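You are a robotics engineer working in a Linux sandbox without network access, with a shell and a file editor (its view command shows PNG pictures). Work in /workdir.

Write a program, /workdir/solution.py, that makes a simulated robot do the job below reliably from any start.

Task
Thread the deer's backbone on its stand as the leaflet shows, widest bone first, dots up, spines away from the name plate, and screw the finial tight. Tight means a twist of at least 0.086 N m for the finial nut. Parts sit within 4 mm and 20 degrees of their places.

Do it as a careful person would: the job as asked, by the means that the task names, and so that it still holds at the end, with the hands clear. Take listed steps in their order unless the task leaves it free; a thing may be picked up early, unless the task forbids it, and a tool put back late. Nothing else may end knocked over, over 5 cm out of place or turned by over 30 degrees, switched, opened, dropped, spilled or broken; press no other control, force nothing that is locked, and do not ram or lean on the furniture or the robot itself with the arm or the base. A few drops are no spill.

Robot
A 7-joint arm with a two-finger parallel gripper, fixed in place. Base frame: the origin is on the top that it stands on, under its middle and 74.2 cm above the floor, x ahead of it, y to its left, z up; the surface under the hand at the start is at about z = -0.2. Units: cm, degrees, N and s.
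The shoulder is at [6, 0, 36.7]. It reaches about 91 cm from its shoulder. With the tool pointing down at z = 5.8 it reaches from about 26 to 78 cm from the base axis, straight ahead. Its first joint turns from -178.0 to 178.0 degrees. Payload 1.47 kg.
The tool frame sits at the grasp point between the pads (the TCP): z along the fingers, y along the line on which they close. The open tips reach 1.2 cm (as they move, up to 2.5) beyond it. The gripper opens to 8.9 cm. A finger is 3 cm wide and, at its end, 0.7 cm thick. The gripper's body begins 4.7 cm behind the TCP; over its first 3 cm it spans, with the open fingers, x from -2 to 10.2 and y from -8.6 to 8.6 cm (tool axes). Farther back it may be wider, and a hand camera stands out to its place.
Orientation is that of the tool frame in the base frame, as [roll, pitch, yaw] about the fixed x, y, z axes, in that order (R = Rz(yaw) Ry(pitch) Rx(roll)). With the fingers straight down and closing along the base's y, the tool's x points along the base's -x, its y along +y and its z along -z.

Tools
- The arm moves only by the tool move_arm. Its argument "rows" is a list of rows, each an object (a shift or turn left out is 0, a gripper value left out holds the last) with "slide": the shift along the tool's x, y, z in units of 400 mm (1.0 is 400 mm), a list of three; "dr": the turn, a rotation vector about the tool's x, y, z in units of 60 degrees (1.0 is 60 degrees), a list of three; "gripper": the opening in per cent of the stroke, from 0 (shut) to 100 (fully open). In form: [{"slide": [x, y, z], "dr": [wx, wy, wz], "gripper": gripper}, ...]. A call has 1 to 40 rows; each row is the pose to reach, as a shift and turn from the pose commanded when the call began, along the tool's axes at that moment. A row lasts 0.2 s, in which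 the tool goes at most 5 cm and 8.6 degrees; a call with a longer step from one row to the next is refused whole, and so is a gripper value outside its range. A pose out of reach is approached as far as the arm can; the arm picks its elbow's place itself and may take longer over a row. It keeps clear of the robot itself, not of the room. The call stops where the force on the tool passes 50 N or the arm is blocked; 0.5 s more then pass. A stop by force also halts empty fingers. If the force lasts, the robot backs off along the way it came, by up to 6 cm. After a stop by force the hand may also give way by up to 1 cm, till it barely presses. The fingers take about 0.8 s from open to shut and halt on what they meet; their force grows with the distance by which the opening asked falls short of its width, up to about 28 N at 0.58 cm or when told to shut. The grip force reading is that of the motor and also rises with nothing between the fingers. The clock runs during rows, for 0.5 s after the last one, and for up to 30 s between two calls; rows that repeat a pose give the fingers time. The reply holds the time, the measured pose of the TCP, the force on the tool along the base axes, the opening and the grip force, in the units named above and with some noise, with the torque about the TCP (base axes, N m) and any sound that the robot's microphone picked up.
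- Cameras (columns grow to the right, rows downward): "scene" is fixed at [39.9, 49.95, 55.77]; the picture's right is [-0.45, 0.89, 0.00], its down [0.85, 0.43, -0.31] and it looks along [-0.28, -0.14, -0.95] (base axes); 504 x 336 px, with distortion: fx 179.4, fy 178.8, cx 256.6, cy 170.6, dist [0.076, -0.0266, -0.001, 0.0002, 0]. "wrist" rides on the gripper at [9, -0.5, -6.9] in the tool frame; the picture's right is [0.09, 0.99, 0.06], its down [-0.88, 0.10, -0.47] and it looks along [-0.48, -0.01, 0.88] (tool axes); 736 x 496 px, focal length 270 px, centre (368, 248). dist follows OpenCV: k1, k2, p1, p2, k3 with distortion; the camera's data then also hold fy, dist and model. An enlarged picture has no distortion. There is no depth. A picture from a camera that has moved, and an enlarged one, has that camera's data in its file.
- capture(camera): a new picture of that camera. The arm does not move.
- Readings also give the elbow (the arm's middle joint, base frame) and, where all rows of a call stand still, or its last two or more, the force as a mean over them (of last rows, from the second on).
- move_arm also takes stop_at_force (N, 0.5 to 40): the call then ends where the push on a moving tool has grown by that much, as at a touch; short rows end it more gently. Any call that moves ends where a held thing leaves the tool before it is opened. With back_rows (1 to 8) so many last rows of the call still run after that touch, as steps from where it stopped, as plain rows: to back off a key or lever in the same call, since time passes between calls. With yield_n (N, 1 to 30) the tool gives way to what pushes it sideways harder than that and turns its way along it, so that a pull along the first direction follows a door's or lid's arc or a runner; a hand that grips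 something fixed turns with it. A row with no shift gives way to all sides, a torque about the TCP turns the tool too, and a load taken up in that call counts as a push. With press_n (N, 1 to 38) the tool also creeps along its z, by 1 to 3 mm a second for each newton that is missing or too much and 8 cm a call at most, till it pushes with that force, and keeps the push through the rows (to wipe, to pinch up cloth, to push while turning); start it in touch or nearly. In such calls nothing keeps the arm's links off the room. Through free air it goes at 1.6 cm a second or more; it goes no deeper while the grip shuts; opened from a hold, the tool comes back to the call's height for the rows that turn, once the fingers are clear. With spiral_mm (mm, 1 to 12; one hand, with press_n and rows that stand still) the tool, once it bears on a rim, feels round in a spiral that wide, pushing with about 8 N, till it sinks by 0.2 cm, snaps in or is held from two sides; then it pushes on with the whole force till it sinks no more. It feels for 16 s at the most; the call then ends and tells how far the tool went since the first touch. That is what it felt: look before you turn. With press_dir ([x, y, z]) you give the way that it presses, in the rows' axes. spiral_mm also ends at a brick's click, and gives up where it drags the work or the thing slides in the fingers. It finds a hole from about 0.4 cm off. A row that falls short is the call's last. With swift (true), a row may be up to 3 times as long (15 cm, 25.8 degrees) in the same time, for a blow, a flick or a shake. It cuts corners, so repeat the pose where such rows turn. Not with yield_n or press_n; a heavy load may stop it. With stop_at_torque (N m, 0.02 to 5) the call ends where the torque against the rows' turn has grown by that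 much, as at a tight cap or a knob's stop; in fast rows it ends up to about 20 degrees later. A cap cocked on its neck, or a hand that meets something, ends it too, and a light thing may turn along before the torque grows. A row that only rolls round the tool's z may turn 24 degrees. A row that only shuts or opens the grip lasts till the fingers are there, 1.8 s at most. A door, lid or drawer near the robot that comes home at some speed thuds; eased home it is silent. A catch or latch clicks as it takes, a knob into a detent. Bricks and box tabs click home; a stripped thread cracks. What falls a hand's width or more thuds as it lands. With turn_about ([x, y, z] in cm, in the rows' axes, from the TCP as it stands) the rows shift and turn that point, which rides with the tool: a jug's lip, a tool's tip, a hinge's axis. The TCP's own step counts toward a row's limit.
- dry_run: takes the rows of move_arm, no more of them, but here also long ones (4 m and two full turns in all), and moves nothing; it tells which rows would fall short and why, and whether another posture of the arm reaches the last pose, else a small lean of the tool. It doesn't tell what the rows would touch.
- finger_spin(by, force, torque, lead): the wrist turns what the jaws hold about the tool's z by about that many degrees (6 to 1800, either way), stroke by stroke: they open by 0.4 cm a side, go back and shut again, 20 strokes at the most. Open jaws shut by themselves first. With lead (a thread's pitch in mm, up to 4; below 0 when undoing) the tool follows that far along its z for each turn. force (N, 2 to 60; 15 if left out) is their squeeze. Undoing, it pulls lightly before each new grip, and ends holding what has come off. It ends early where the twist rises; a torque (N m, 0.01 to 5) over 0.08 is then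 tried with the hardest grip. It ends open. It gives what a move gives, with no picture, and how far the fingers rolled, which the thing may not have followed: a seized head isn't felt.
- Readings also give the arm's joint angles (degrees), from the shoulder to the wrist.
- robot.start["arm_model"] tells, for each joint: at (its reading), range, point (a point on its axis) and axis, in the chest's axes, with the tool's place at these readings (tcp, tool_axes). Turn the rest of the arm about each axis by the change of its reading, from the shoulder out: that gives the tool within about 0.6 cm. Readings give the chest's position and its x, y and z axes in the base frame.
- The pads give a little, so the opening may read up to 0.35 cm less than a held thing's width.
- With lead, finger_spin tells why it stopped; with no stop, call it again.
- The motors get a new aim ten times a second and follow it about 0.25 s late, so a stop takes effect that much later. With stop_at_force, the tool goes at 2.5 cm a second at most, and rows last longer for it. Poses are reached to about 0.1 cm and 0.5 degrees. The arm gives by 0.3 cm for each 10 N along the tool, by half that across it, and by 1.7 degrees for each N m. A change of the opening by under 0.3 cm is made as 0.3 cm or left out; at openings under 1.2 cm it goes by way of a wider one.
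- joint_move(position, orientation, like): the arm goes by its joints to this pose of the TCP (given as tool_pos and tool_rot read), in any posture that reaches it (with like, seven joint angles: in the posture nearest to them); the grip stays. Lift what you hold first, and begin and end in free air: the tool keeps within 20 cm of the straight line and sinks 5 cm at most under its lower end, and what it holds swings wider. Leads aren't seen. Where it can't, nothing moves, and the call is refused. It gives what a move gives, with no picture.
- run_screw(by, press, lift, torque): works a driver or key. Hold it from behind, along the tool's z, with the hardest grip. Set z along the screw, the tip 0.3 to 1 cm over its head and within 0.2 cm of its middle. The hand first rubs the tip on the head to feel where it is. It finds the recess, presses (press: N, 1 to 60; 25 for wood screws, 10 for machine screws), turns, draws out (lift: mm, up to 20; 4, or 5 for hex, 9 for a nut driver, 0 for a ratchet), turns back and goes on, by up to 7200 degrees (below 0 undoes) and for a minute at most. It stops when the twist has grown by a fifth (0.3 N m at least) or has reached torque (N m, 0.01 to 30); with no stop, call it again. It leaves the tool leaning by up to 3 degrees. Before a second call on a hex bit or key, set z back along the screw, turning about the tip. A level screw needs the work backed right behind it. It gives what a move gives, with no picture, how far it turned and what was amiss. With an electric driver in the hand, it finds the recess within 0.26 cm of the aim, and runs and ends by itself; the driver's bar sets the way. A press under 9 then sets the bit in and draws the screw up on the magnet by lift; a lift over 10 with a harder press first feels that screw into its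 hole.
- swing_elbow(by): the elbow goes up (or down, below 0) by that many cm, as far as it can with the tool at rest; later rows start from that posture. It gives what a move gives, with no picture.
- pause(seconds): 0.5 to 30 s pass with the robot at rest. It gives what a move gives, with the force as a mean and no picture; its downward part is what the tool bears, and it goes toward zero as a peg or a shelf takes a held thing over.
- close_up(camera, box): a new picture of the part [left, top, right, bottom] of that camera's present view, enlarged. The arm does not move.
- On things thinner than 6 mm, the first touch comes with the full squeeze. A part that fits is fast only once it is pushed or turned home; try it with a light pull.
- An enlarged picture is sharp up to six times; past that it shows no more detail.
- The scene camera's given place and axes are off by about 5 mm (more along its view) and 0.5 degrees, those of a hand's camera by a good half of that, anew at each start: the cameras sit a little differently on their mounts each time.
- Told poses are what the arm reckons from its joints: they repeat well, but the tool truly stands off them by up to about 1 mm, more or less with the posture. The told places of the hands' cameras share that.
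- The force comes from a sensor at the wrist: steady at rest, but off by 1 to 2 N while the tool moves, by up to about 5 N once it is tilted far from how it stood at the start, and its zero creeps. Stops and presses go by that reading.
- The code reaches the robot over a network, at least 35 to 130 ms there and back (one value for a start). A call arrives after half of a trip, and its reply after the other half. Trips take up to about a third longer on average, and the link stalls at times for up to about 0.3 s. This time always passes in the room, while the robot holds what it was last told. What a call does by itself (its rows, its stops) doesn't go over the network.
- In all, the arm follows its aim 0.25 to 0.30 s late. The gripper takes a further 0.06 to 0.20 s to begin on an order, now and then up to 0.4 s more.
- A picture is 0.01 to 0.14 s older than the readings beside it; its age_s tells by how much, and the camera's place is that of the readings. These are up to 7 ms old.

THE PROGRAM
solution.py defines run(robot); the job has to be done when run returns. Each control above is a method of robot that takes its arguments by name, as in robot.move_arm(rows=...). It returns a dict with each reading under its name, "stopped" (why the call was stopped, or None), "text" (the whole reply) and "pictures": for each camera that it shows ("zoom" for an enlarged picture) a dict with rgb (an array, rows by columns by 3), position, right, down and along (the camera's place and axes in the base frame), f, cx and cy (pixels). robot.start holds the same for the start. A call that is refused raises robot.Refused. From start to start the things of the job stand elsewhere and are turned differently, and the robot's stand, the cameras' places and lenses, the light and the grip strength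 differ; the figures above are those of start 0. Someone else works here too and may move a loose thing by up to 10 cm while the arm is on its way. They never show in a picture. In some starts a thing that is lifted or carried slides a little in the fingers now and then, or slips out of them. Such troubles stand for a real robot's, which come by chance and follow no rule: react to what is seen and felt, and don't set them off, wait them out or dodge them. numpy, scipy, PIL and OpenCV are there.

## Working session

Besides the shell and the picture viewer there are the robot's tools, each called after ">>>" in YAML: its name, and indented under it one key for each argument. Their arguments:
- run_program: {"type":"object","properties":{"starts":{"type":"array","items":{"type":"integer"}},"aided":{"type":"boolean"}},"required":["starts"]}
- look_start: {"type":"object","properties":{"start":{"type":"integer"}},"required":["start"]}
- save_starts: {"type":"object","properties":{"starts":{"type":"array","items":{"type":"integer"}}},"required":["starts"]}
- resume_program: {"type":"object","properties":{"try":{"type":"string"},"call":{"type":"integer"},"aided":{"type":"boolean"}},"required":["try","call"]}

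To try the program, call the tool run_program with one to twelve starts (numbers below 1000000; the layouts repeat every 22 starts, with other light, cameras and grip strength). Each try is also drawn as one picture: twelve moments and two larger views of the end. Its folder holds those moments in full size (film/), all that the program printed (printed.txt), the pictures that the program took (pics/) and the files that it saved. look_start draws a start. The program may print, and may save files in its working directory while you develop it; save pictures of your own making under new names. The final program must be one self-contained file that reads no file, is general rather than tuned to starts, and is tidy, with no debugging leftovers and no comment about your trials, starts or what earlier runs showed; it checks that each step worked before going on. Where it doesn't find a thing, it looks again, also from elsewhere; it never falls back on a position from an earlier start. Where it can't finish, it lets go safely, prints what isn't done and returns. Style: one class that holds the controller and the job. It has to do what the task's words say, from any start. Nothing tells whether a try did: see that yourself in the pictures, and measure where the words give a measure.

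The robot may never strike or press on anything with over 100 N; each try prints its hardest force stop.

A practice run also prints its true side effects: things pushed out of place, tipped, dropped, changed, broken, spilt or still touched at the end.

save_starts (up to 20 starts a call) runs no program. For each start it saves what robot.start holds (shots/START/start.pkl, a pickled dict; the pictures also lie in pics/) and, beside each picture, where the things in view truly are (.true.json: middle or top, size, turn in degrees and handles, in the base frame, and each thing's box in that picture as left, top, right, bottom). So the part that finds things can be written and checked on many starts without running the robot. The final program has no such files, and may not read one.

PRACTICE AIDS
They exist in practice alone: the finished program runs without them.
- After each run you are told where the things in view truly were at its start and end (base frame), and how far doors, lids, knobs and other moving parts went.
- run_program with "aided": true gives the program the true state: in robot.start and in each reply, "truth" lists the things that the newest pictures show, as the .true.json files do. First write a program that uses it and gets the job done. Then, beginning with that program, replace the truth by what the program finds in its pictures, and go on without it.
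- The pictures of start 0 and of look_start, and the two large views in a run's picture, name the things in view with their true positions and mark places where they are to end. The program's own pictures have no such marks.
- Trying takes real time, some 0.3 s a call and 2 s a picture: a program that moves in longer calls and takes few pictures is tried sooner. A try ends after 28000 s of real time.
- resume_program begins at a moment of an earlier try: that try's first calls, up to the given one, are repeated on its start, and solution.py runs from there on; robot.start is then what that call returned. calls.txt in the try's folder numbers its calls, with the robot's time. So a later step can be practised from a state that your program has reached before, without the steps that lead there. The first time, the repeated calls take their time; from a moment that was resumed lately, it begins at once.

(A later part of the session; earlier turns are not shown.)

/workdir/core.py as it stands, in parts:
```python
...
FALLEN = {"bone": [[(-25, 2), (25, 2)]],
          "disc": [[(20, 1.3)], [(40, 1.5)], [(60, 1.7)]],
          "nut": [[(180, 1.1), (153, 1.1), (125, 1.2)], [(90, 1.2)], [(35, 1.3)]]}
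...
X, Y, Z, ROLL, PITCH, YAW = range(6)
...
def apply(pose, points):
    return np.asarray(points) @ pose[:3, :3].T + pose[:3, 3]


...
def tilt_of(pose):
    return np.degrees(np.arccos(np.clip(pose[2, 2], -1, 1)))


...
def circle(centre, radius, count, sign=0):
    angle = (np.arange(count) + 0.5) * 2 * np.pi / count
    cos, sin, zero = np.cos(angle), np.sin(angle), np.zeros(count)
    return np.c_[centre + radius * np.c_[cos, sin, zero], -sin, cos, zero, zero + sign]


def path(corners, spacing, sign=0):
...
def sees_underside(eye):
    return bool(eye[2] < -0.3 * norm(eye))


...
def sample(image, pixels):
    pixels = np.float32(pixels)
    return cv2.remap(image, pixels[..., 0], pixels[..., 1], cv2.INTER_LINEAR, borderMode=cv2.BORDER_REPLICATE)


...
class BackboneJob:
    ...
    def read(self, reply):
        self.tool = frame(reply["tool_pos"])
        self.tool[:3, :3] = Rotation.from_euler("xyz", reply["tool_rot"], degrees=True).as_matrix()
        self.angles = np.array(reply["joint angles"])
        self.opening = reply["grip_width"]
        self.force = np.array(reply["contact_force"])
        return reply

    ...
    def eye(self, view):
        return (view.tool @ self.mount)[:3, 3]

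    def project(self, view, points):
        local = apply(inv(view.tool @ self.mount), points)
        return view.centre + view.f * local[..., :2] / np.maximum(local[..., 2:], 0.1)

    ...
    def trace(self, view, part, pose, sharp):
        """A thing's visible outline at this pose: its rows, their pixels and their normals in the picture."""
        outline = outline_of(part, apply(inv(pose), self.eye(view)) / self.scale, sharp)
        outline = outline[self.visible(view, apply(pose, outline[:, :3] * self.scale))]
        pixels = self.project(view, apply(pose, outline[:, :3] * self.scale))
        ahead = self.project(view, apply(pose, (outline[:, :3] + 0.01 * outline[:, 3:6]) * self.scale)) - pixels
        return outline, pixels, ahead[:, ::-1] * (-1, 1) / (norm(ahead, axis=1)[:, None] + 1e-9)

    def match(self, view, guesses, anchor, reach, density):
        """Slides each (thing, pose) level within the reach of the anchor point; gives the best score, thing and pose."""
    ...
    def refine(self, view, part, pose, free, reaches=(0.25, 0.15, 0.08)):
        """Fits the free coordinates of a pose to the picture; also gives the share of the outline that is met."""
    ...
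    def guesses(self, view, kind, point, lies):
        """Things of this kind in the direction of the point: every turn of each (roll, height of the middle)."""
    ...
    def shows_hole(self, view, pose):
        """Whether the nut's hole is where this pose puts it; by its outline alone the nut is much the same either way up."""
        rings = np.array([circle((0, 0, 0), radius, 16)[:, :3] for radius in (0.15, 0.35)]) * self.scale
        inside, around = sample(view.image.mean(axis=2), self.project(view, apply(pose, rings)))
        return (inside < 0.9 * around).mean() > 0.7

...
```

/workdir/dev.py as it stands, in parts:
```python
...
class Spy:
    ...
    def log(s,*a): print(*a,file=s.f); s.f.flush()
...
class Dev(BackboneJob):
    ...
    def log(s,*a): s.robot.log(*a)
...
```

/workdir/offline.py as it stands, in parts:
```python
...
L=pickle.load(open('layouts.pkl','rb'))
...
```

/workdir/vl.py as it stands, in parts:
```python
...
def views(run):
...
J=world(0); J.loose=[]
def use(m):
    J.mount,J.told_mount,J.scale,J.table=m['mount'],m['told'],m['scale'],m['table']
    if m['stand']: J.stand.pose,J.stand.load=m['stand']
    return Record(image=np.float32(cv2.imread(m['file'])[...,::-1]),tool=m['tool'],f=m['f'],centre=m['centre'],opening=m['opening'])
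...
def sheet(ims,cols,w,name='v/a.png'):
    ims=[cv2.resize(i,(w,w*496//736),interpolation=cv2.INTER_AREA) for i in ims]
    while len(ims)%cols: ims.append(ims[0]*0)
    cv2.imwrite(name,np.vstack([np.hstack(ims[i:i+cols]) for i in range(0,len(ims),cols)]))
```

```bash
cd /workdir && cat t11.py && cat dev.py && cat vl.py
```

```text
from vl import *
import re,sys
def tryall(v,point):
    out=[]
    for lies,free in [([(0,1.1)],(X,Y,Z))]+[(l,(X,Y,Z,ROLL,PITCH)) for l in ([(0,1.1)],*FALLEN['nut'])]:
        _,part,pose=J.match(v,J.guesses(v,'nut',point,lies),point,1.8,12)
        pose,q=J.refine(v,part,pose,free,(0.25,0.25,0.15,0.08)); out.append((q,pose,part))
    return out
ims=[]
for run,last in (('023_start13',176),('021_start0',999),('021_start3',999),('022_start10',999),('022_start4',999),('023_start16',999),('023_start20',999)):
    V=views(run); L=open(f'runs/{run}/trace.txt').read().split('\n')
    for i,l in enumerate(L):
        m=re.match(r'< inspect nut0 \[([^\]]*)\]',l)
        if not m: continue
        k=int(re.findall(r'pic\[?(\d+)',' '.join(L[i-3:i]))[-1])
        if k>last: continue
        v=use(V[k]); r=tryall(v,np.r_[np.array(m[1].split(),float)[:2],J.table+1.05])
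        print(run,k,' '.join('%.2f/%3.0f'%(q,tilt_of(p)) for q,p,_ in r))
        q,p,part=max(r,key=lambda x:x[0])
        if run=='023_start13': ims.append(overlay(v,part,p,f'{k} {q:.2f} {tilt_of(p):.0f}'))
sheet(ims[2:14],4,400)


# ================= development wrapper =================
import time, pickle, traceback, os
np.set_printoptions(precision=2, suppress=True, linewidth=200)
def P(T): return f"{T[:3,3]} yaw {heading_of(T[:2,0]):.1f} tilt {tilt_of(T):.1f}"
class Spy:
    def __init__(s, r): s.r=r; s.start=r.start; s.Refused=r.Refused; s.n=0; s.pic=0; s.truth=r.start.get('truth'); s.clock=0; s.f=open('trace.txt','w')
    def log(s,*a): print(*a,file=s.f); s.f.flush()
    def __getattr__(s, name):
        def call(**kw):
            try: r=getattr(s.r,name)(**kw)
            except s.Refused as e: s.log('   REFUSED',name,{k:v for k,v in kw.items() if k!='rows'},e); raise
            s.n+=1; s.truth=r.get('truth',s.truth); s.clock=r.get('clock',s.clock)
            if r.get('pictures'): s.pic+=1
            if name not in('capture','close_up'):
                known=('clock','tool_pos','tool_rot','contact_force','torque','grip_width','grip_force','joint angles','elbow','joints allow','chest')
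                extra=[l for l in r['text'].split('\n') if not l.startswith(known)]
                s.log(f"   #{s.n} t{r.get('clock')} {name}",len(kw.get('rows',[])) or '',{k:v for k,v in kw.items() if k not in('rows','position','orientation','like')} or '',r.get('tool_pos'),'F',r.get('contact_force'),'Tz',r.get('torque',[0]*3)[2],'w',r.get('grip_width'),r.get('grip_force'),*(['q',np.round(r['joint angles']).astype(int)] if name=='joint_move' else []),'STOP '+str(r['stopped']) if r.get('stopped') else '',extra or '')
            return r
        return call
class Dev(BackboneJob):
    k=0
    def log(s,*a): s.robot.log(*a)
    def view_of(s,p):
        v=super().view_of(p); v.n=s.robot.n; v.pic=s.robot.pic
        with open('views.pkl','ab') as f: pickle.dump(dict(n=v.n,pic=v.pic,tool=v.tool,f=v.f,centre=v.centre,opening=v.opening,mount=s.mount,told=s.told_mount,scale=s.scale,table=s.table,stand=s.stand and (s.stand.pose,s.stand.load),held=s.held and (s.held.kind,s.held.rank,s.held.in_hand)),f)
        return v
    def refine(s,view,part,pose,free,*a,**k):
        out,q=super().refine(view,part,pose,free,*a,**k); views=[view]
        s.log(f'  refine {part.kind} pic{[v.pic for v in views]} q{q:.2f}',P(out),'d',(out-pose)[:3,3])
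        if DRAW:
          for v in views:
            im=np.clip(v.image[...,::-1]*1.2,0,255).astype(np.uint8).copy()
            for p in s.trace(v,part,out,False)[1]: cv2.circle(im,tuple(int(a) for a in np.round(p*8)),10,(255,0,255),-1,cv2.LINE_AA,3)
            cv2.putText(im,f'q{q:.2f}',(600,30),0,1,(0,255,255),2); cv2.imwrite(f'o{v.pic:03d}_{part.kind}.jpg',im)
        return out,q
    def match(s,view,guesses,anchor,*a):
        r=super().match(view,guesses,anchor,*a); s.log(f'  match {r[1].kind} pic{view.pic} score {r[0]:.2f}',r[2][:3,3]); return r
    def spot(s):
        r=super().spot(); s.log('spot pic',s.lens.pic,[(k,p[:2].round().tolist()) for k,p in r],'leaflet',s.leaflet is not None and P(s.leaflet))
        cv2.imwrite('map.png',np.uint8(np.dstack([s.paper,s.mat,s.paper&~s.mat]))[::-1]*255); return r
    def adjust(s,x):
        r=super().adjust(x); e=inv(s.told_mount)@s.mount; s.log('adjust',r,len(x),'mount',e[:3,3],turn_of(e),'scale %.4f table %.3f'%(s.scale,s.table))
        for p in s.loose+[s.stand]: s.log('    ',p.kind,p.rank,P(p.pose))
        return r
    def measure_held(s,*a):
        r=super().measure_held(*a); s.log('held',r,s.held and (s.held.in_hand[:3,3].round(3).tolist(),'axis',np.degrees(s.held.in_hand[:2,2]))); return r
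def wrap(name):
    def f(s,*a,**k):
        d=lambda x:(f'{x.kind}{getattr(x,"rank","")} '+(P(x.pose) if hasattr(x,'pose') else '') if isinstance(x,Record) and hasattr(x,'kind') else f'[{len(x)}]' if isinstance(x,list) else P(x) if isinstance(x,np.ndarray) and x.shape==(4,4) else '' if callable(x) or isinstance(x,Record) else str(x))
        if name not in QUIET: s.log('>',name,*map(d,a))
        t=time.time(); r=getattr(BackboneJob,name)(s,*a,**k); s.log('<',name,d(r),'(%.1fs)'%(time.time()-t)); return r
    setattr(Dev,name,f)
QUIET='inspect reachable lowest_height sees_name_plate is_seated locate_rod'.split()
for n in QUIET+'survey calibrate find_front pick fetch thread add screw_finial set_down lift lead_bone lead_disc shake_down check_stand line_up start_finial tighten review spin'.split():
    if hasattr(BackboneJob,n): wrap(n)
DRAW=True
RESUME=None
def stepwrap(name):
    inner=getattr(Dev,name)
    def f(s,*a):
        s.k+=1
        if RESUME and s.k<RESUME[1]: return
        if RESUME and s.k==RESUME[1]: s.__dict__.update(pickle.load(open(f'/workdir/runs/{RESUME[0]}/state{s.k}.pkl','rb')))
        if RESUME and s.k==RESUME[1]: s.wanted=([each for rank in range(BONES) for each in (("disc", 0), ("bone", rank))][1:] + [("nut", 0)])[s.k-2:]
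        st={k:v for k,v in s.__dict__.items() if k!='robot'}
        if s.k>1:
            for p in s.loose+[s.stand]+s.dismissed: p.view=None
            st['lens']=Record(**{**s.lens.__dict__,'image':np.zeros(s.lens.image.shape[:2]+(0,))})
            pickle.dump(st,open(f'state{s.k}.pkl','wb')); s.log(f'=== STEP {s.k} after call {s.robot.n}')
        return inner(s,*a)
    setattr(Dev,name,f)
for n in 'prepare add screw_finial'.split(): stepwrap(n)
SKIP=False
DROPS=None   # function(rng) -> {step: [hooks]}
def _grip(s,o): s.last_grip=o; return BackboneJob.grip(s,o)
Dev.grip=_grip
PLAN={}
def drop(s,why):
    s.log('!!! DROP',why,s.held.kind,P(s.tool@s.held.in_hand)); g=s.last_grip; s.grip(s.opening+0.9); s.grip(g)
    v=s.close_view(np.r_[(s.tool@s.held.in_hand)[:2,3],0],14); cv2.imwrite(f'drop{s.k}_{why}.jpg',np.uint8(s.wide_view().image[...,::-1]))
def dropwrap(name,hook):
    inner=getattr(Dev,name)
    def f(s,*a):
        todo=PLAN.get(s.k)
        if todo and s.held:
            if todo[0]==hook: drop(s,todo.pop(0))
            elif hook=='low' and todo[0]=='mid':
                goal=s.tool.copy(); goal[:3,3]=(goal[:3,3]*.7+s.rod_view_pose(0)[:3,3]*.3); goal[2,3]=15; s.travel(goal); drop(s,todo.pop(0))
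            elif hook=='tip' and name=='line_up': pass
        r=inner(s,*a)
        if todo and s.held and name=='line_up' and todo[0]=='tip' and r: drop(s,todo.pop(0))
        return r
    setattr(Dev,name,f)
dropwrap('check_stand','low'); dropwrap('locate_rod','stand'); dropwrap('line_up','none')
DRILL=None
def drill(s,rng):
    s.prepare(); s.k+=1
    for kind,rank,n in DRILL(rng):
        try:
            for i in range(n+1):
                s.log(f'=== STEP {s.k} after call {s.robot.n}'); c=s.robot.n
                s.fetch(kind,rank); ok=s.measure_held(); print(s.k,kind,rank,'fetched',ok,'calls',s.robot.n-c); s.k+=1
                if i==n: s.set_down(0); break
                room=cv2.distanceTransform(np.uint8(s.bare), cv2.DIST_L2, 5)*CELL
                for place in peaks(np.float32(20+np.minimum(room,18)-abs(norm(GROUND-SHOULDER,axis=2)-48)/4),0,6,6):
                    if s.travel(hand_frame((*place,rng.uniform(10,18)),heading_of(place-SHOULDER)+rng.choice([-90,90])+rng.uniform(-20,20),rng.uniform(40,85) if kind=='bone' else rng.uniform(0,60))): break
                s.log('!!! DROP'); s.grip(5); s.let_go(); s.travel(hand_frame(s.tool[:3,3]+(0,0,3),heading_of(s.tool[:2,3]-SHOULDER)))
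        except RuntimeError as e: print(s.k,kind,rank,'FAILED',e); s.k+=1; s.retire()
def run(robot):
    if SKIP: Dev.tighten=lambda s:(_ for _ in ()).throw(RuntimeError('SKIPPED the spinning'))
    t=time.time(); spy=Spy(robot)
    if DROPS: PLAN.update(DROPS(np.random.default_rng(int(robot.start['pictures']['wrist']['rgb'].sum()) if 'wrist' in robot.start.get('pictures',{}) else 0))); print(PLAN)
    try: drill(Dev(spy),np.random.default_rng(int(abs(robot.start['tool_pos'][0])*100))) if DRILL else Dev(spy).run()
    except Exception: print(traceback.format_exc()[-900:])
    print('real %.0f s'%(time.time()-t))
from offline import *
import glob,os
np.set_printoptions(precision=2,suppress=True,linewidth=200)
def views(run):
    d=(glob.glob(f'keep/{run}')+glob.glob(f'runs/{run}')+glob.glob(f'keep/{run}_*')+glob.glob(f'runs/{run}_*'))[0]; out={}
    files={int(os.path.basename(f).split('_')[0]):f for f in sorted(glob.glob(d+'/pics/*.png')) if 'scene' not in f}
    order=[files[k] for k in sorted(files) if k>0]
    with open(d+'/views.pkl','rb') as f:
        while True:
            try: m=pickle.load(f)
            except EOFError: break
            m['file']=order[m['pic']-1] if m['pic']<=len(order) else None; out[m['pic']]=m
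    return out
J=world(0); J.loose=[]
def use(m):
    J.mount,J.told_mount,J.scale,J.table=m['mount'],m['told'],m['scale'],m['table']
    if m['stand']: J.stand.pose,J.stand.load=m['stand']
    return Record(image=np.float32(cv2.imread(m['file'])[...,::-1]),tool=m['tool'],f=m['f'],centre=m['centre'],opening=m['opening'])
def overlay(v,part,pose,text='',sharp=False):
    im=np.uint8(255*(v.image[...,::-1]/255)**0.7).copy()
    for p in J.trace(v,part,pose,sharp)[1]: cv2.circle(im,tuple(int(a) for a in np.round(p*8)),10,(255,0,255),-1,cv2.LINE_AA,3)
    cv2.putText(im,text,(10,30),0,.9,(0,255,255),2); return im
def sheet(ims,cols,w,name='v/a.png'):
    ims=[cv2.resize(i,(w,w*496//736),interpolation=cv2.INTER_AREA) for i in ims]
    while len(ims)%cols: ims.append(ims[0]*0)
    cv2.imwrite(name,np.vstack([np.hstack(ims[i:i+cols]) for i in range(0,len(ims),cols)]))
```

```bash
cd /workdir && ls runs | tail -30 | tr '\n' ' '; cat > t12.py <<'E'
from vl import *
import re,sys
def tryall(v,point):
    out=[]
    for lies,free in [([(0,1.1)],(X,Y,Z))]+[(l,(X,Y,Z,ROLL,PITCH)) for l in ([(0,1.1)],*FALLEN['nut'])]:
        _,part,pose=J.match(v,J.guesses(v,'nut',point,lies),point,1.8,12)
        pose,q=J.refine(v,part,pose,free,(0.25,0.25,0.15,0.08)); 
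        under=sees_underside(apply(inv(pose),J.eye(v)))
        out.append((q,pose,part,'' if not under else 'H' if J.shows_hole(v,pose) else 'x'))
    return out
for run in sorted(os.path.basename(d) for d in glob.glob('runs/02[45]_*')):
    V=views(run); L=open(f'runs/{run}/trace.txt').read().split('\n')
    for i,l in enumerate(L):
        m=re.match(r'< inspect nut0 \[([^\]]*)\]',l)
        if not m: continue
        k=int(re.findall(r'pic\[?(\d+)',' '.join(L[i-3:i]))[-1])
        if V[k]['file'] is None: continue
        v=use(V[k]); pt=np.r_[np.array(m[1].split(),float)[:2],J.table+1.05]; r=tryall(v,pt)
        q,p,part,_=max(r,key=lambda x:x[0]); mid=apply(p,(0,0,1.1*J.scale))
        logs=np.log(cv2.GaussianBlur(v.image,(0,0),1)+4); ring=circle(mid,0.6,24)[None,:,:3]
        y=np.median(sample(logs[...,0]-logs[...,2],J.project(v,ring)))
        print(run,k,' '.join('%.2f/%3.0f%1s'%(q,tilt_of(p),h) for q,p,_,h in r),'yellow %.2f'%y)
E
python t12.py
```

```text
021_start2 021_start3 021_start4 021_start5 022_start10 022_start11 022_start12 022_start4 022_start6 022_start7 022_start8 022_start9 023_start13 023_start15 023_start16 023_start17 023_start18 023_start19 023_start20 023_start21 023_start4 023_start6 024_start1 024_start11 024_start3 024_start8 025_start1 025_start11 025_start6 025_start8 024_start1 28 0.97/  0  0.97/  1  0.72/177x 0.64/ 80  0.69/ 36  yellow 0.92
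024_start1 217 0.93/  0  0.93/  1  0.70/178H 0.65/ 83  0.73/ 23  yellow 0.99
024_start1 218 0.94/  0  0.95/  0  0.73/178x 0.68/ 79  0.81/ 33  yellow 0.98
024_start1 227 0.90/  0  0.90/  0  0.63/177x 0.51/ 83  0.70/ 33  yellow 0.97
024_start1 228 0.97/  0  0.96/  1  0.77/177H 0.64/ 87  0.89/ 38  yellow 0.96
024_start1 238 0.92/  0  0.92/  1  0.73/177x 0.61/ 91  0.80/ 26  yellow 0.97
024_start1 239 0.93/  0  0.93/  1  0.81/178x 0.72/ 87  0.88/ 38  yellow 0.94
024_start1 248 0.53/  0  0.64/  7  0.76/152H 0.40/ 95x 0.76/ 30  yellow 0.99
024_start1 250 0.60/  0  0.60/  1  0.74/155H 0.70/ 81  0.73/ 32  yellow 0.92
024_start1 251 0.49/  0  0.54/  7  0.60/150x 0.99/ 84  0.77/ 26  yellow 0.95
024_start1 252 0.94/  0  0.92/  1  0.75/177H 0.64/ 78  0.86/ 39  yellow 1.00
024_start11 17 0.93/  0  0.94/  0  0.58/176x 0.61/ 90  0.69/ 40  yellow 1.09
024_start11 170 0.94/  0  0.90/  0  0.80/177H 0.63/ 80  0.85/ 31  yellow 1.21
024_start11 171 0.92/  0  0.94/  1  0.58/153x 0.56/ 79  0.84/ 31  yellow 1.18
024_start11 172 0.96/  0  0.95/  1  0.78/177x 0.64/ 80  0.83/ 38  yellow 1.19
024_start11 181 0.95/  0  0.95/  1  0.65/164x 0.55/ 86  0.94/ 16  yellow 1.13
024_start11 182 0.94/  0  0.96/  1  0.76/177x 0.55/ 90  0.84/ 38  yellow 1.17
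024_start11 200 0.44/  0  0.64/ 10  0.54/134x 0.62/ 98  0.58/ 34  yellow 1.16
024_start3 18 0.90/  0  0.89/  0  0.54/155x 0.66/ 86  0.82/ 28  yellow 1.57
024_start3 184 0.94/  0  0.94/  1  0.78/178x 0.64/ 78  0.78/ 37  yellow 1.71
024_start3 193 0.95/  0  0.93/  0  0.63/144x 0.66/ 95  0.83/ 37  yellow 1.55
024_start3 195 0.89/  0  0.90/  1  0.75/178x 0.65/ 89  0.71/ 26  yellow 1.67
024_start3 202 0.50/  0  0.83/ 15  0.80/152H 0.49/ 86  0.79/ 29  yellow 1.50
024_start3 205 0.62/  0  0.79/ 28  0.76/155H 0.62/ 86  0.78/ 39  yellow 1.60
024_start3 206 0.49/  0  0.68/  8  0.57/160x 0.99/ 85  0.82/ 30  yellow 1.62
024_start3 207 0.92/  0  0.92/  0  0.66/152x 0.62/ 99  0.64/ 27  yellow 1.57
024_start3 208 0.94/  0  0.96/  1  0.78/177H 0.63/ 83  0.82/ 37  yellow 1.55
024_start3 223 0.52/  0  0.54/  7  0.56/149x 0.81/ 84  0.70/ 31  yellow 1.53
024_start3 225 0.62/  0  0.67/  8  0.47/177x 0.76/ 85  0.66/ 30  yellow 1.54
024_start3 226 0.95/  0  0.94/  1  0.78/178x 0.68/ 81  0.85/ 38  yellow 1.62
024_start3 235 0.62/  0  0.70/ 14  0.54/161x 0.41/ 80  0.66/ 19  yellow 1.48
024_start3 238 0.47/  0  0.55/ 10  0.50/157x 0.80/ 84  0.65/ 39  yellow 1.47
024_start3 239 0.57/  0  0.66/  7  0.56/160x 0.96/ 85  0.86/ 35  yellow 1.53
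024_start3 240 0.57/  0  0.72/  5  0.62/154x 0.98/ 84  0.82/ 49  yellow 1.52
024_start3 241 0.93/  0  0.94/  0  0.64/153x 0.57/ 84  0.82/ 37  yellow 1.51
024_start8 27 0.93/  0  0.94/  1  0.62/159x 0.37/ 94x 0.75/ 39  yellow 1.04
024_start8 81 0.92/  0  0.92/  1  0.81/178x 0.74/ 79  0.64/ 33  yellow 1.10
024_start8 86 0.85/  0  0.90/  1  0.72/173x 0.69/ 89  0.72/ 37  yellow 1.06
024_start8 89 0.93/  0  0.93/  0  0.77/178x 0.64/ 80  0.91/ 38  yellow 1.08
024_start8 94 0.93/  0  0.92/  1  0.55/147x 0.45/ 87  0.83/ 33  yellow 1.05
024_start8 96 0.95/  0  0.94/  0  0.80/178H 0.57/ 90  0.87/ 37  yellow 1.12
024_start8 101 0.92/  0  0.94/  0  0.66/177x 0.54/ 84  0.76/ 32  yellow 1.03
024_start8 102 0.92/  0  0.94/  1  0.75/178H 0.62/ 77  0.84/ 37  yellow 1.10
025_start1 28 0.97/  0  0.97/  1  0.68/177x 0.64/ 80  0.84/ 37  yellow 0.92
025_start1 92 0.93/  0  0.93/  1  0.58/158x 0.63/ 85  0.70/ 23  yellow 1.01
025_start1 93 0.94/  0  0.95/  0  0.77/178H 0.50/ 92  0.90/ 39  yellow 1.01
025_start1 97 0.97/  0  0.97/  1  0.68/177x 0.65/ 91  0.84/ 29  yellow 0.97
025_start1 98 0.83/  0  1.00/  6  0.70/169x 0.67/ 84  1.00/ 14  yellow 1.00
025_start1 99 0.87/  0  1.00/  4  0.74/172x 0.59/ 81  1.00/ 13  yellow 1.00
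025_start1 102 0.53/  0  0.56/  4  0.45/147x 0.76/ 96  0.59/ 27  yellow 0.89
025_start1 103 0.56/  0  0.60/  4  0.60/100H 0.88/ 97  0.62/ 27  yellow 0.85
025_start1 104 0.79/  0  0.92/  2  0.85/178H 0.45/ 98  0.67/ 37  yellow 1.06
025_start1 105 0.76/  0  0.80/  5  0.78/179H 0.70/ 60  0.66/ 49  yellow 1.03
025_start1 106 0.58/  0  0.68/  5  0.58/122  0.99/ 84  0.78/ 27  yellow 0.95
025_start1 107 0.94/  0  0.95/  1  0.79/177H 0.65/ 77  0.86/ 39  yellow 1.00
025_start1 110 0.94/  0  0.94/  1  0.68/177x 0.48/ 91  0.81/ 39  yellow 0.92
025_start1 112 0.95/  0  0.95/  1  0.83/177H 0.57/ 79  0.82/ 38  yellow 0.99
025_start11 17 0.95/  0  0.92/  0  0.59/177x 0.59/ 90  0.65/ 38  yellow 1.09
025_start11 43 0.92/  0  0.91/  1  0.80/177x 0.50/ 77  0.76/ 31  yellow 1.21
025_start11 44 0.95/  0  0.95/  1  0.84/177H 0.58/ 95  0.88/ 39  yellow 1.20
025_start11 47 0.38/  0  0.76/ 23  0.80/154H 0.59/ 86  0.84/ 28  yellow 1.14
025_start11 49 0.55/  0  0.77/ 30  0.79/155H 0.60/ 82  0.77/ 41  yellow 1.21
025_start11 50 0.47/  0  0.64/  7  0.62/112  0.97/ 85  0.86/ 52  yellow 1.17
025_start11 51 0.93/  0  0.94/  0  0.76/177x 0.58/ 91  0.81/ 38  yellow 1.11
025_start11 54 0.49/  0  0.67/ 22  0.58/153x 0.78/ 85  0.75/ 29  yellow 1.07
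025_start11 55 0.52/  0  0.46/  3  0.55/157x 0.96/ 85  0.77/ 45  yellow 1.21
025_start11 56 0.59/  0  0.70/  6  0.63/168x 0.97/ 84  0.87/ 38  yellow 1.18
025_start11 57 0.41/  0  0.72/  9  0.53/156x 0.97/ 85  0.82/ 52  yellow 1.19
025_start11 58 0.93/  0  0.93/  1  0.76/177H 0.59/ 80  0.88/ 40  yellow 1.18
025_start6 16 0.98/  0  0.99/  1  0.62/162x 0.75/ 82  0.85/ 36  yellow 0.96
025_start6 207 0.85/  0  0.83/  0  0.57/118H 0.57/ 84  0.96/ 18  yellow 1.01
025_start6 208 0.85/  0  0.86/  1  0.73/170x 0.60/ 87  1.00/ 15  yellow 1.00
025_start6 221 0.32/  0  0.45/ 12  0.50/159H 0.48/ 88  0.63/ 27  yellow 0.19
025_start6 223 0.63/  0  0.65/ 18  0.59/153H 0.53/ 97  0.69/ 28  yellow 0.23
025_start6 224 0.56/  0  0.49/ 13  0.55/149H 0.41/ 89  0.65/ 29  yellow 0.16
025_start6 244 0.43/  0  0.44/  8  0.96/154H 0.54/ 96  0.88/ 27  yellow 0.96
025_start6 246 0.69/  0  0.64/  3  0.75/155H 0.54/ 90  0.77/ 35  yellow 1.03
025_start6 247 0.56/  0  0.61/  9  0.77/155H 0.59/ 82  0.60/ 28  yellow 1.07
025_start6 248 0.54/  0  0.64/  8  0.74/155H 0.62/ 81  0.56/ 28  yellow 1.04
025_start6 249 0.46/  0  0.54/ 10  0.80/152H 0.49/ 85  0.55/ 20  yellow 1.07
025_start6 250 0.66/  0  0.60/ 17  0.78/155H 0.55/ 88  0.72/ 37  yellow 1.04
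025_start6 251 0.43/  0  0.51/ 11  0.77/155H 0.54/ 80  0.79/ 36  yellow 1.06
025_start6 252 0.57/  0  0.62/ 11  0.81/155H 0.57/ 82  0.60/ 30  yellow 1.10
025_start6 253 0.47/  0  0.57/ 11  0.75/155H 0.57/ 84  0.69/ 42  yellow 1.00
025_start6 254 0.48/  0  0.57/ 13  0.85/153H 0.70/ 92  0.84/ 28  yellow 0.92
025_start6 255 0.56/  0  0.50/ 15  0.78/155H 0.55/ 77  0.61/ 42  yellow 1.05
025_start8 27 0.93/  0  0.93/  1  0.61/140x 0.49/ 96x 0.77/ 38  yellow 1.05
025_start8 230 0.94/  0  0.95/  1  0.76/178x 0.70/ 76  0.89/ 39  yellow 1.06
025_start8 236 0.49/  0  0.70/ 22  0.49/172x 0.75/ 86  0.72/ 28  yellow 1.02
025_start8 237 0.55/  0  0.66/  7  0.57/166H 0.97/ 84  0.82/ 20  yellow 1.10
025_start8 238 0.92/  0  0.92/  1  0.78/177H 0.56/ 91  0.82/ 33  yellow 1.12
025_start8 247 0.62/  0  0.72/  7  0.51/158x 0.69/ 86  0.53/ 36  yellow 1.03
025_start8 248 0.61/  0  0.62/  7  0.61/152x 0.97/ 84  0.72/ 36  yellow 1.03
025_start8 249 0.57/  0  0.71/  5  0.55/163x 0.98/ 85  0.65/ 28  yellow 1.02
025_start8 250 0.93/  0  0.94/  1  0.83/177x 0.60/ 96  0.78/ 37  yellow 1.06
```

```bash
cd /workdir && for r in 025_start1 025_start11; do grep -n "< inspect nut0" -B8 runs/$r/trace.txt | grep -E "refine|inspect" | cut -c1-130 | awk '/tilt 17[0-9]|inspect/' | head -44; done
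```

```text
85-< inspect None (0.8s)
88-< inspect None (0.7s)
91:< inspect nut0 [ 69.82 -42.02  -0.5 ] yaw 0.0 tilt 0.0 (0.8s)
999:< inspect nut0 [ 70.11 -41.93  -0.76] yaw 0.0 tilt 0.0 (1.4s)
1029-  refine nut pic[93] q0.76 [ 48.31 -47.14   1.02] yaw 90.0 tilt 177.6 d [ 0.1   0.25 -0.34]
1034:< inspect nut0 [ 48.34 -47.    -0.76] yaw 0.0 tilt 0.0 (0.9s)
1067-  refine nut pic[97] q0.71 [ 64.57 -56.63   1.27] yaw 60.0 tilt 177.5 d [ 0.02 -0.03 -0.09]
1072:< inspect nut0 [ 64.74 -56.78  -0.76] yaw 0.0 tilt 0.0 (1.3s)
1091:< inspect nut0 [ 64.48 -56.54  -0.56] yaw 59.8 tilt 15.0 (0.9s)
1107-  refine nut pic[99] q0.75 [ 64.82 -56.7    1.21] yaw -149.6 tilt 172.1 d [ 0.06 -0.   -0.15]
1112:< inspect nut0 [ 64.47 -56.67  -0.59] yaw 87.0 tilt 12.6 (0.9s)
1160:< inspect nut0 [ 61.2  -51.89   0.55] yaw -173.8 tilt 95.3 (1.4s)
1178:< inspect nut0 [ 61.21 -51.73   0.58] yaw -173.8 tilt 96.8 (0.9s)
1212-  refine nut pic[104] q0.83 [ 34.89 -38.4    1.38] yaw 45.0 tilt 178.6 d [-0.   -0.04  0.02]
1217:< inspect nut0 [ 34.87 -38.41   1.35] yaw 140.9 tilt 178.6 (0.9s)
1231-  refine nut pic[105] q0.83 [ 34.93 -38.29   1.42] yaw -135.0 tilt 178.3 d [0.04 0.09 0.06]
1236:< inspect nut0 [ 34.86 -38.38   1.35] yaw -18.1 tilt 178.3 (1.0s)
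1273:< inspect nut0 [ 35.15 -38.7    0.38] yaw 140.0 tilt 84.4 (1.0s)
1305-  refine nut pic[107] q0.79 [ 34.9  -38.46   0.92] yaw 165.0 tilt 177.3 d [-0.22 -0.19 -0.44]
1310:< inspect nut0 [ 34.84 -38.51  -0.76] yaw 0.0 tilt 0.0 (0.9s)
1346:< inspect nut0 [ 43.11 -49.47  -0.76] yaw 0.0 tilt 0.0 (1.5s)
1370-  refine nut pic[112] q0.82 [ 43.1  -49.3    0.94] yaw 150.0 tilt 177.0 d [-0.09 -0.32 -0.42]
1375:< inspect nut0 [ 43.08 -49.39  -0.76] yaw 0.0 tilt 0.0 (1.0s)
52-< inspect disc0 [ 52.49 -11.75   1.17] yaw 140.0 tilt 0.0 (0.9s)
55-< inspect None (0.8s)
58:< inspect nut0 [ 74.9  -27.45  -0.5 ] yaw 0.0 tilt 0.0 (0.7s)
462-  refine nut pic[43] q0.82 [ 75.19 -28.     1.6 ] yaw -105.0 tilt 177.1 d [-0.16 -0.01 -0.29]
467:< inspect nut0 [ 75.04 -28.01  -0.26] yaw 0.0 tilt 0.0 (1.2s)
498-  refine nut pic[44] q0.83 [ 26.42 -44.17   1.55] yaw -165.0 tilt 177.1 d [-0.24 -0.19 -0.34]
503:< inspect nut0 [ 26.3  -44.27  -0.26] yaw 0.0 tilt 0.0 (1.1s)
539:< inspect nut0 [ 29.9  -40.88   1.76] yaw 91.9 tilt 153.7 (1.6s)
568:< inspect nut0 [ 29.92 -40.89   1.77] yaw 90.7 tilt 155.3 (1.0s)
606:< inspect nut0 [ 16.2  -29.05   0.9 ] yaw 99.7 tilt 84.7 (1.1s)
638-  refine nut pic[51] q0.74 [ 16.26 -28.82   1.57] yaw -75.0 tilt 177.3 d [-0.02 -0.23 -0.32]
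643:< inspect nut0 [ 16.23 -28.99  -0.26] yaw 0.0 tilt 0.0 (1.0s)
679:< inspect nut0 [ 38.4  -61.19   0.04] yaw 144.4 tilt 22.2 (1.9s)
697:< inspect nut0 [ 37.77 -61.21   0.9 ] yaw 108.2 tilt 84.6 (1.4s)
717:< inspect nut0 [ 37.82 -61.18   0.9 ] yaw 107.9 tilt 84.4 (1.1s)
752:< inspect nut0 [ 24.88 -41.66   0.9 ] yaw 40.5 tilt 84.6 (1.5s)
784-  refine nut pic[58] q0.78 [ 25.05 -41.64   1.51] yaw 15.0 tilt 177.1 d [-0.02 -0.27 -0.38]
789:< inspect nut0 [ 25.02 -41.76  -0.26] yaw 0.0 tilt 0.0 (1.1s)
```

```bash
cd /workdir && cat > t13.py <<'E'
from vl import *
import re
ims=[]
for run,k in (('025_start1',93),('025_start1',112),('025_start11',44),('025_start1',104),('025_start1',105),('025_start1',98),('025_start6',208),('025_start6',247),('025_start11',47),('024_start1',250),('024_start3',205),('025_start1',103)):
    V=views(run); v=use(V[k]); im=np.uint8(v.image[...,::-1]).copy(); im=cv2.resize(im[100:400,145:590],(736,496)); cv2.putText(im,f'{run} {k}',(10,30),0,1,(0,255,255),2); ims.append(im)
sheet(ims,4,400)
E
python t13.py
```

```text
(no output)
```

View /workdir/v/a.png

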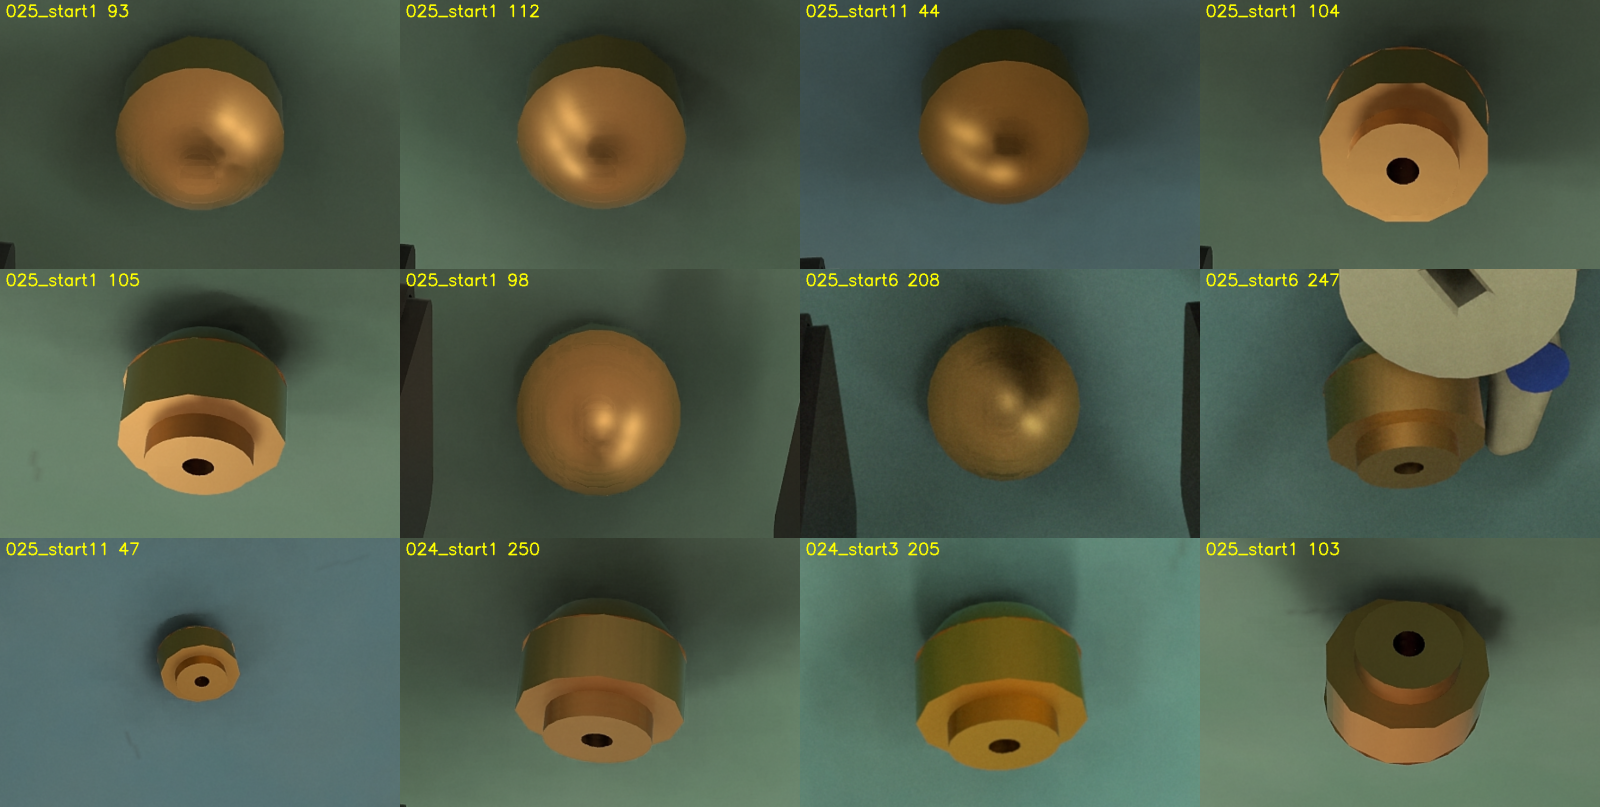

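```bash
cd /workdir && cat > t12.py <<'E'
from vl import *
import re,sys
def ratio(v,pose):
    rings = np.array([circle((0, 0, 0), radius, 16)[:, :3] for radius in (0.13, 0.33)]) * J.scale
    inside, around = sample(v.image.mean(axis=2), J.project(v, apply(pose, rings)))
    return np.median(inside/around)
def tryall(v,point):
    out=[]
    for lies,free in [([(0,1.1)],(X,Y,Z))]+[(l,(X,Y,Z,ROLL,PITCH)) for l in FALLEN['nut'][:2]]:
        _,part,pose=J.match(v,J.guesses(v,'nut',point,lies),point,1.8,12)
        pose,q=J.refine(v,part,pose,free,(0.25,0.25,0.15,0.08)); 
        under=sees_underside(apply(inv(pose),J.eye(v)))
        out.append((q,pose,part,ratio(v,pose) if under else None))
    return out
up=[];other=[]
for run in sorted(os.path.basename(d) for d in glob.glob('runs/02[45]_*')+['runs/023_start13']):
    V=views(run); L=open(f'runs/{run}/trace.txt').read().split('\n')
    for i,l in enumerate(L):
        m=re.match(r'< inspect nut0 \[([^\]]*)\]',l)
        if not m: continue
        k=int(re.findall(r'pic\[?(\d+)',' '.join(L[i-3:i]))[-1])
        if V[k]['file'] is None: continue
        v=use(V[k]); pt=np.r_[np.array(m[1].split(),float)[:2],J.table+1.05]; r=tryall(v,pt)
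        for q,p,_,h in r:
            if h is not None and q>0.6: (up if r[0][0]>0.82 else other).append((round(float(h),2),run[1:3]+'_'+run[9:],k,round(q,2),round(tilt_of(p))))
print(sorted(up)[:12]); print(' '.join(f'{a[0]}:{a[1]}/{a[2]}/{a[4]}' for a in sorted(other)))
E
python t12.py
```

```text
[(0.62, '25_11', 44, np.float64(0.84), 177), (0.65, '24_1', 252, np.float64(0.75), 177), (0.68, '25_1', 107, np.float64(0.79), 177), (0.71, '25_1', 112, np.float64(0.83), 177), (0.73, '24_1', 228, np.float64(0.77), 177), (0.75, '24_8', 102, np.float64(0.75), 178), (0.76, '25_11', 58, np.float64(0.76), 177), (0.76, '25_8', 238, np.float64(0.78), 177), (0.78, '24_3', 208, np.float64(0.78), 177), (0.78, '24_8', 96, np.float64(0.8), 178), (0.8, '25_1', 93, np.float64(0.77), 178), (0.81, '24_1', 217, np.float64(0.7), 178)]
0.05:23_13/165/152 0.05:25_6/254/153 0.06:23_13/171/152 0.06:23_13/176/179 0.08:23_13/174/152 0.08:25_6/249/152 0.09:25_1/104/178 0.09:25_1/105/179 0.1:23_13/172/151 0.1:24_1/250/155 0.11:25_11/47/154 0.11:25_11/49/155 0.13:24_1/248/152 0.16:24_3/202/152 0.17:23_13/173/152 0.17:25_6/246/155 0.21:24_3/205/155 0.21:25_6/244/154 0.21:25_6/250/155 0.24:23_13/169/152 0.24:25_6/251/155 0.28:23_13/168/154 0.28:25_6/253/155 0.3:25_6/248/155 0.32:25_6/247/155 0.32:25_6/252/155 0.36:23_13/167/154 0.36:25_6/255/155 0.39:23_13/175/154 0.45:23_13/166/154 0.45:23_13/170/152 0.47:23_13/162/153 0.85:24_3/240/154 0.95:25_11/56/168 1.04:25_8/248/152
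```

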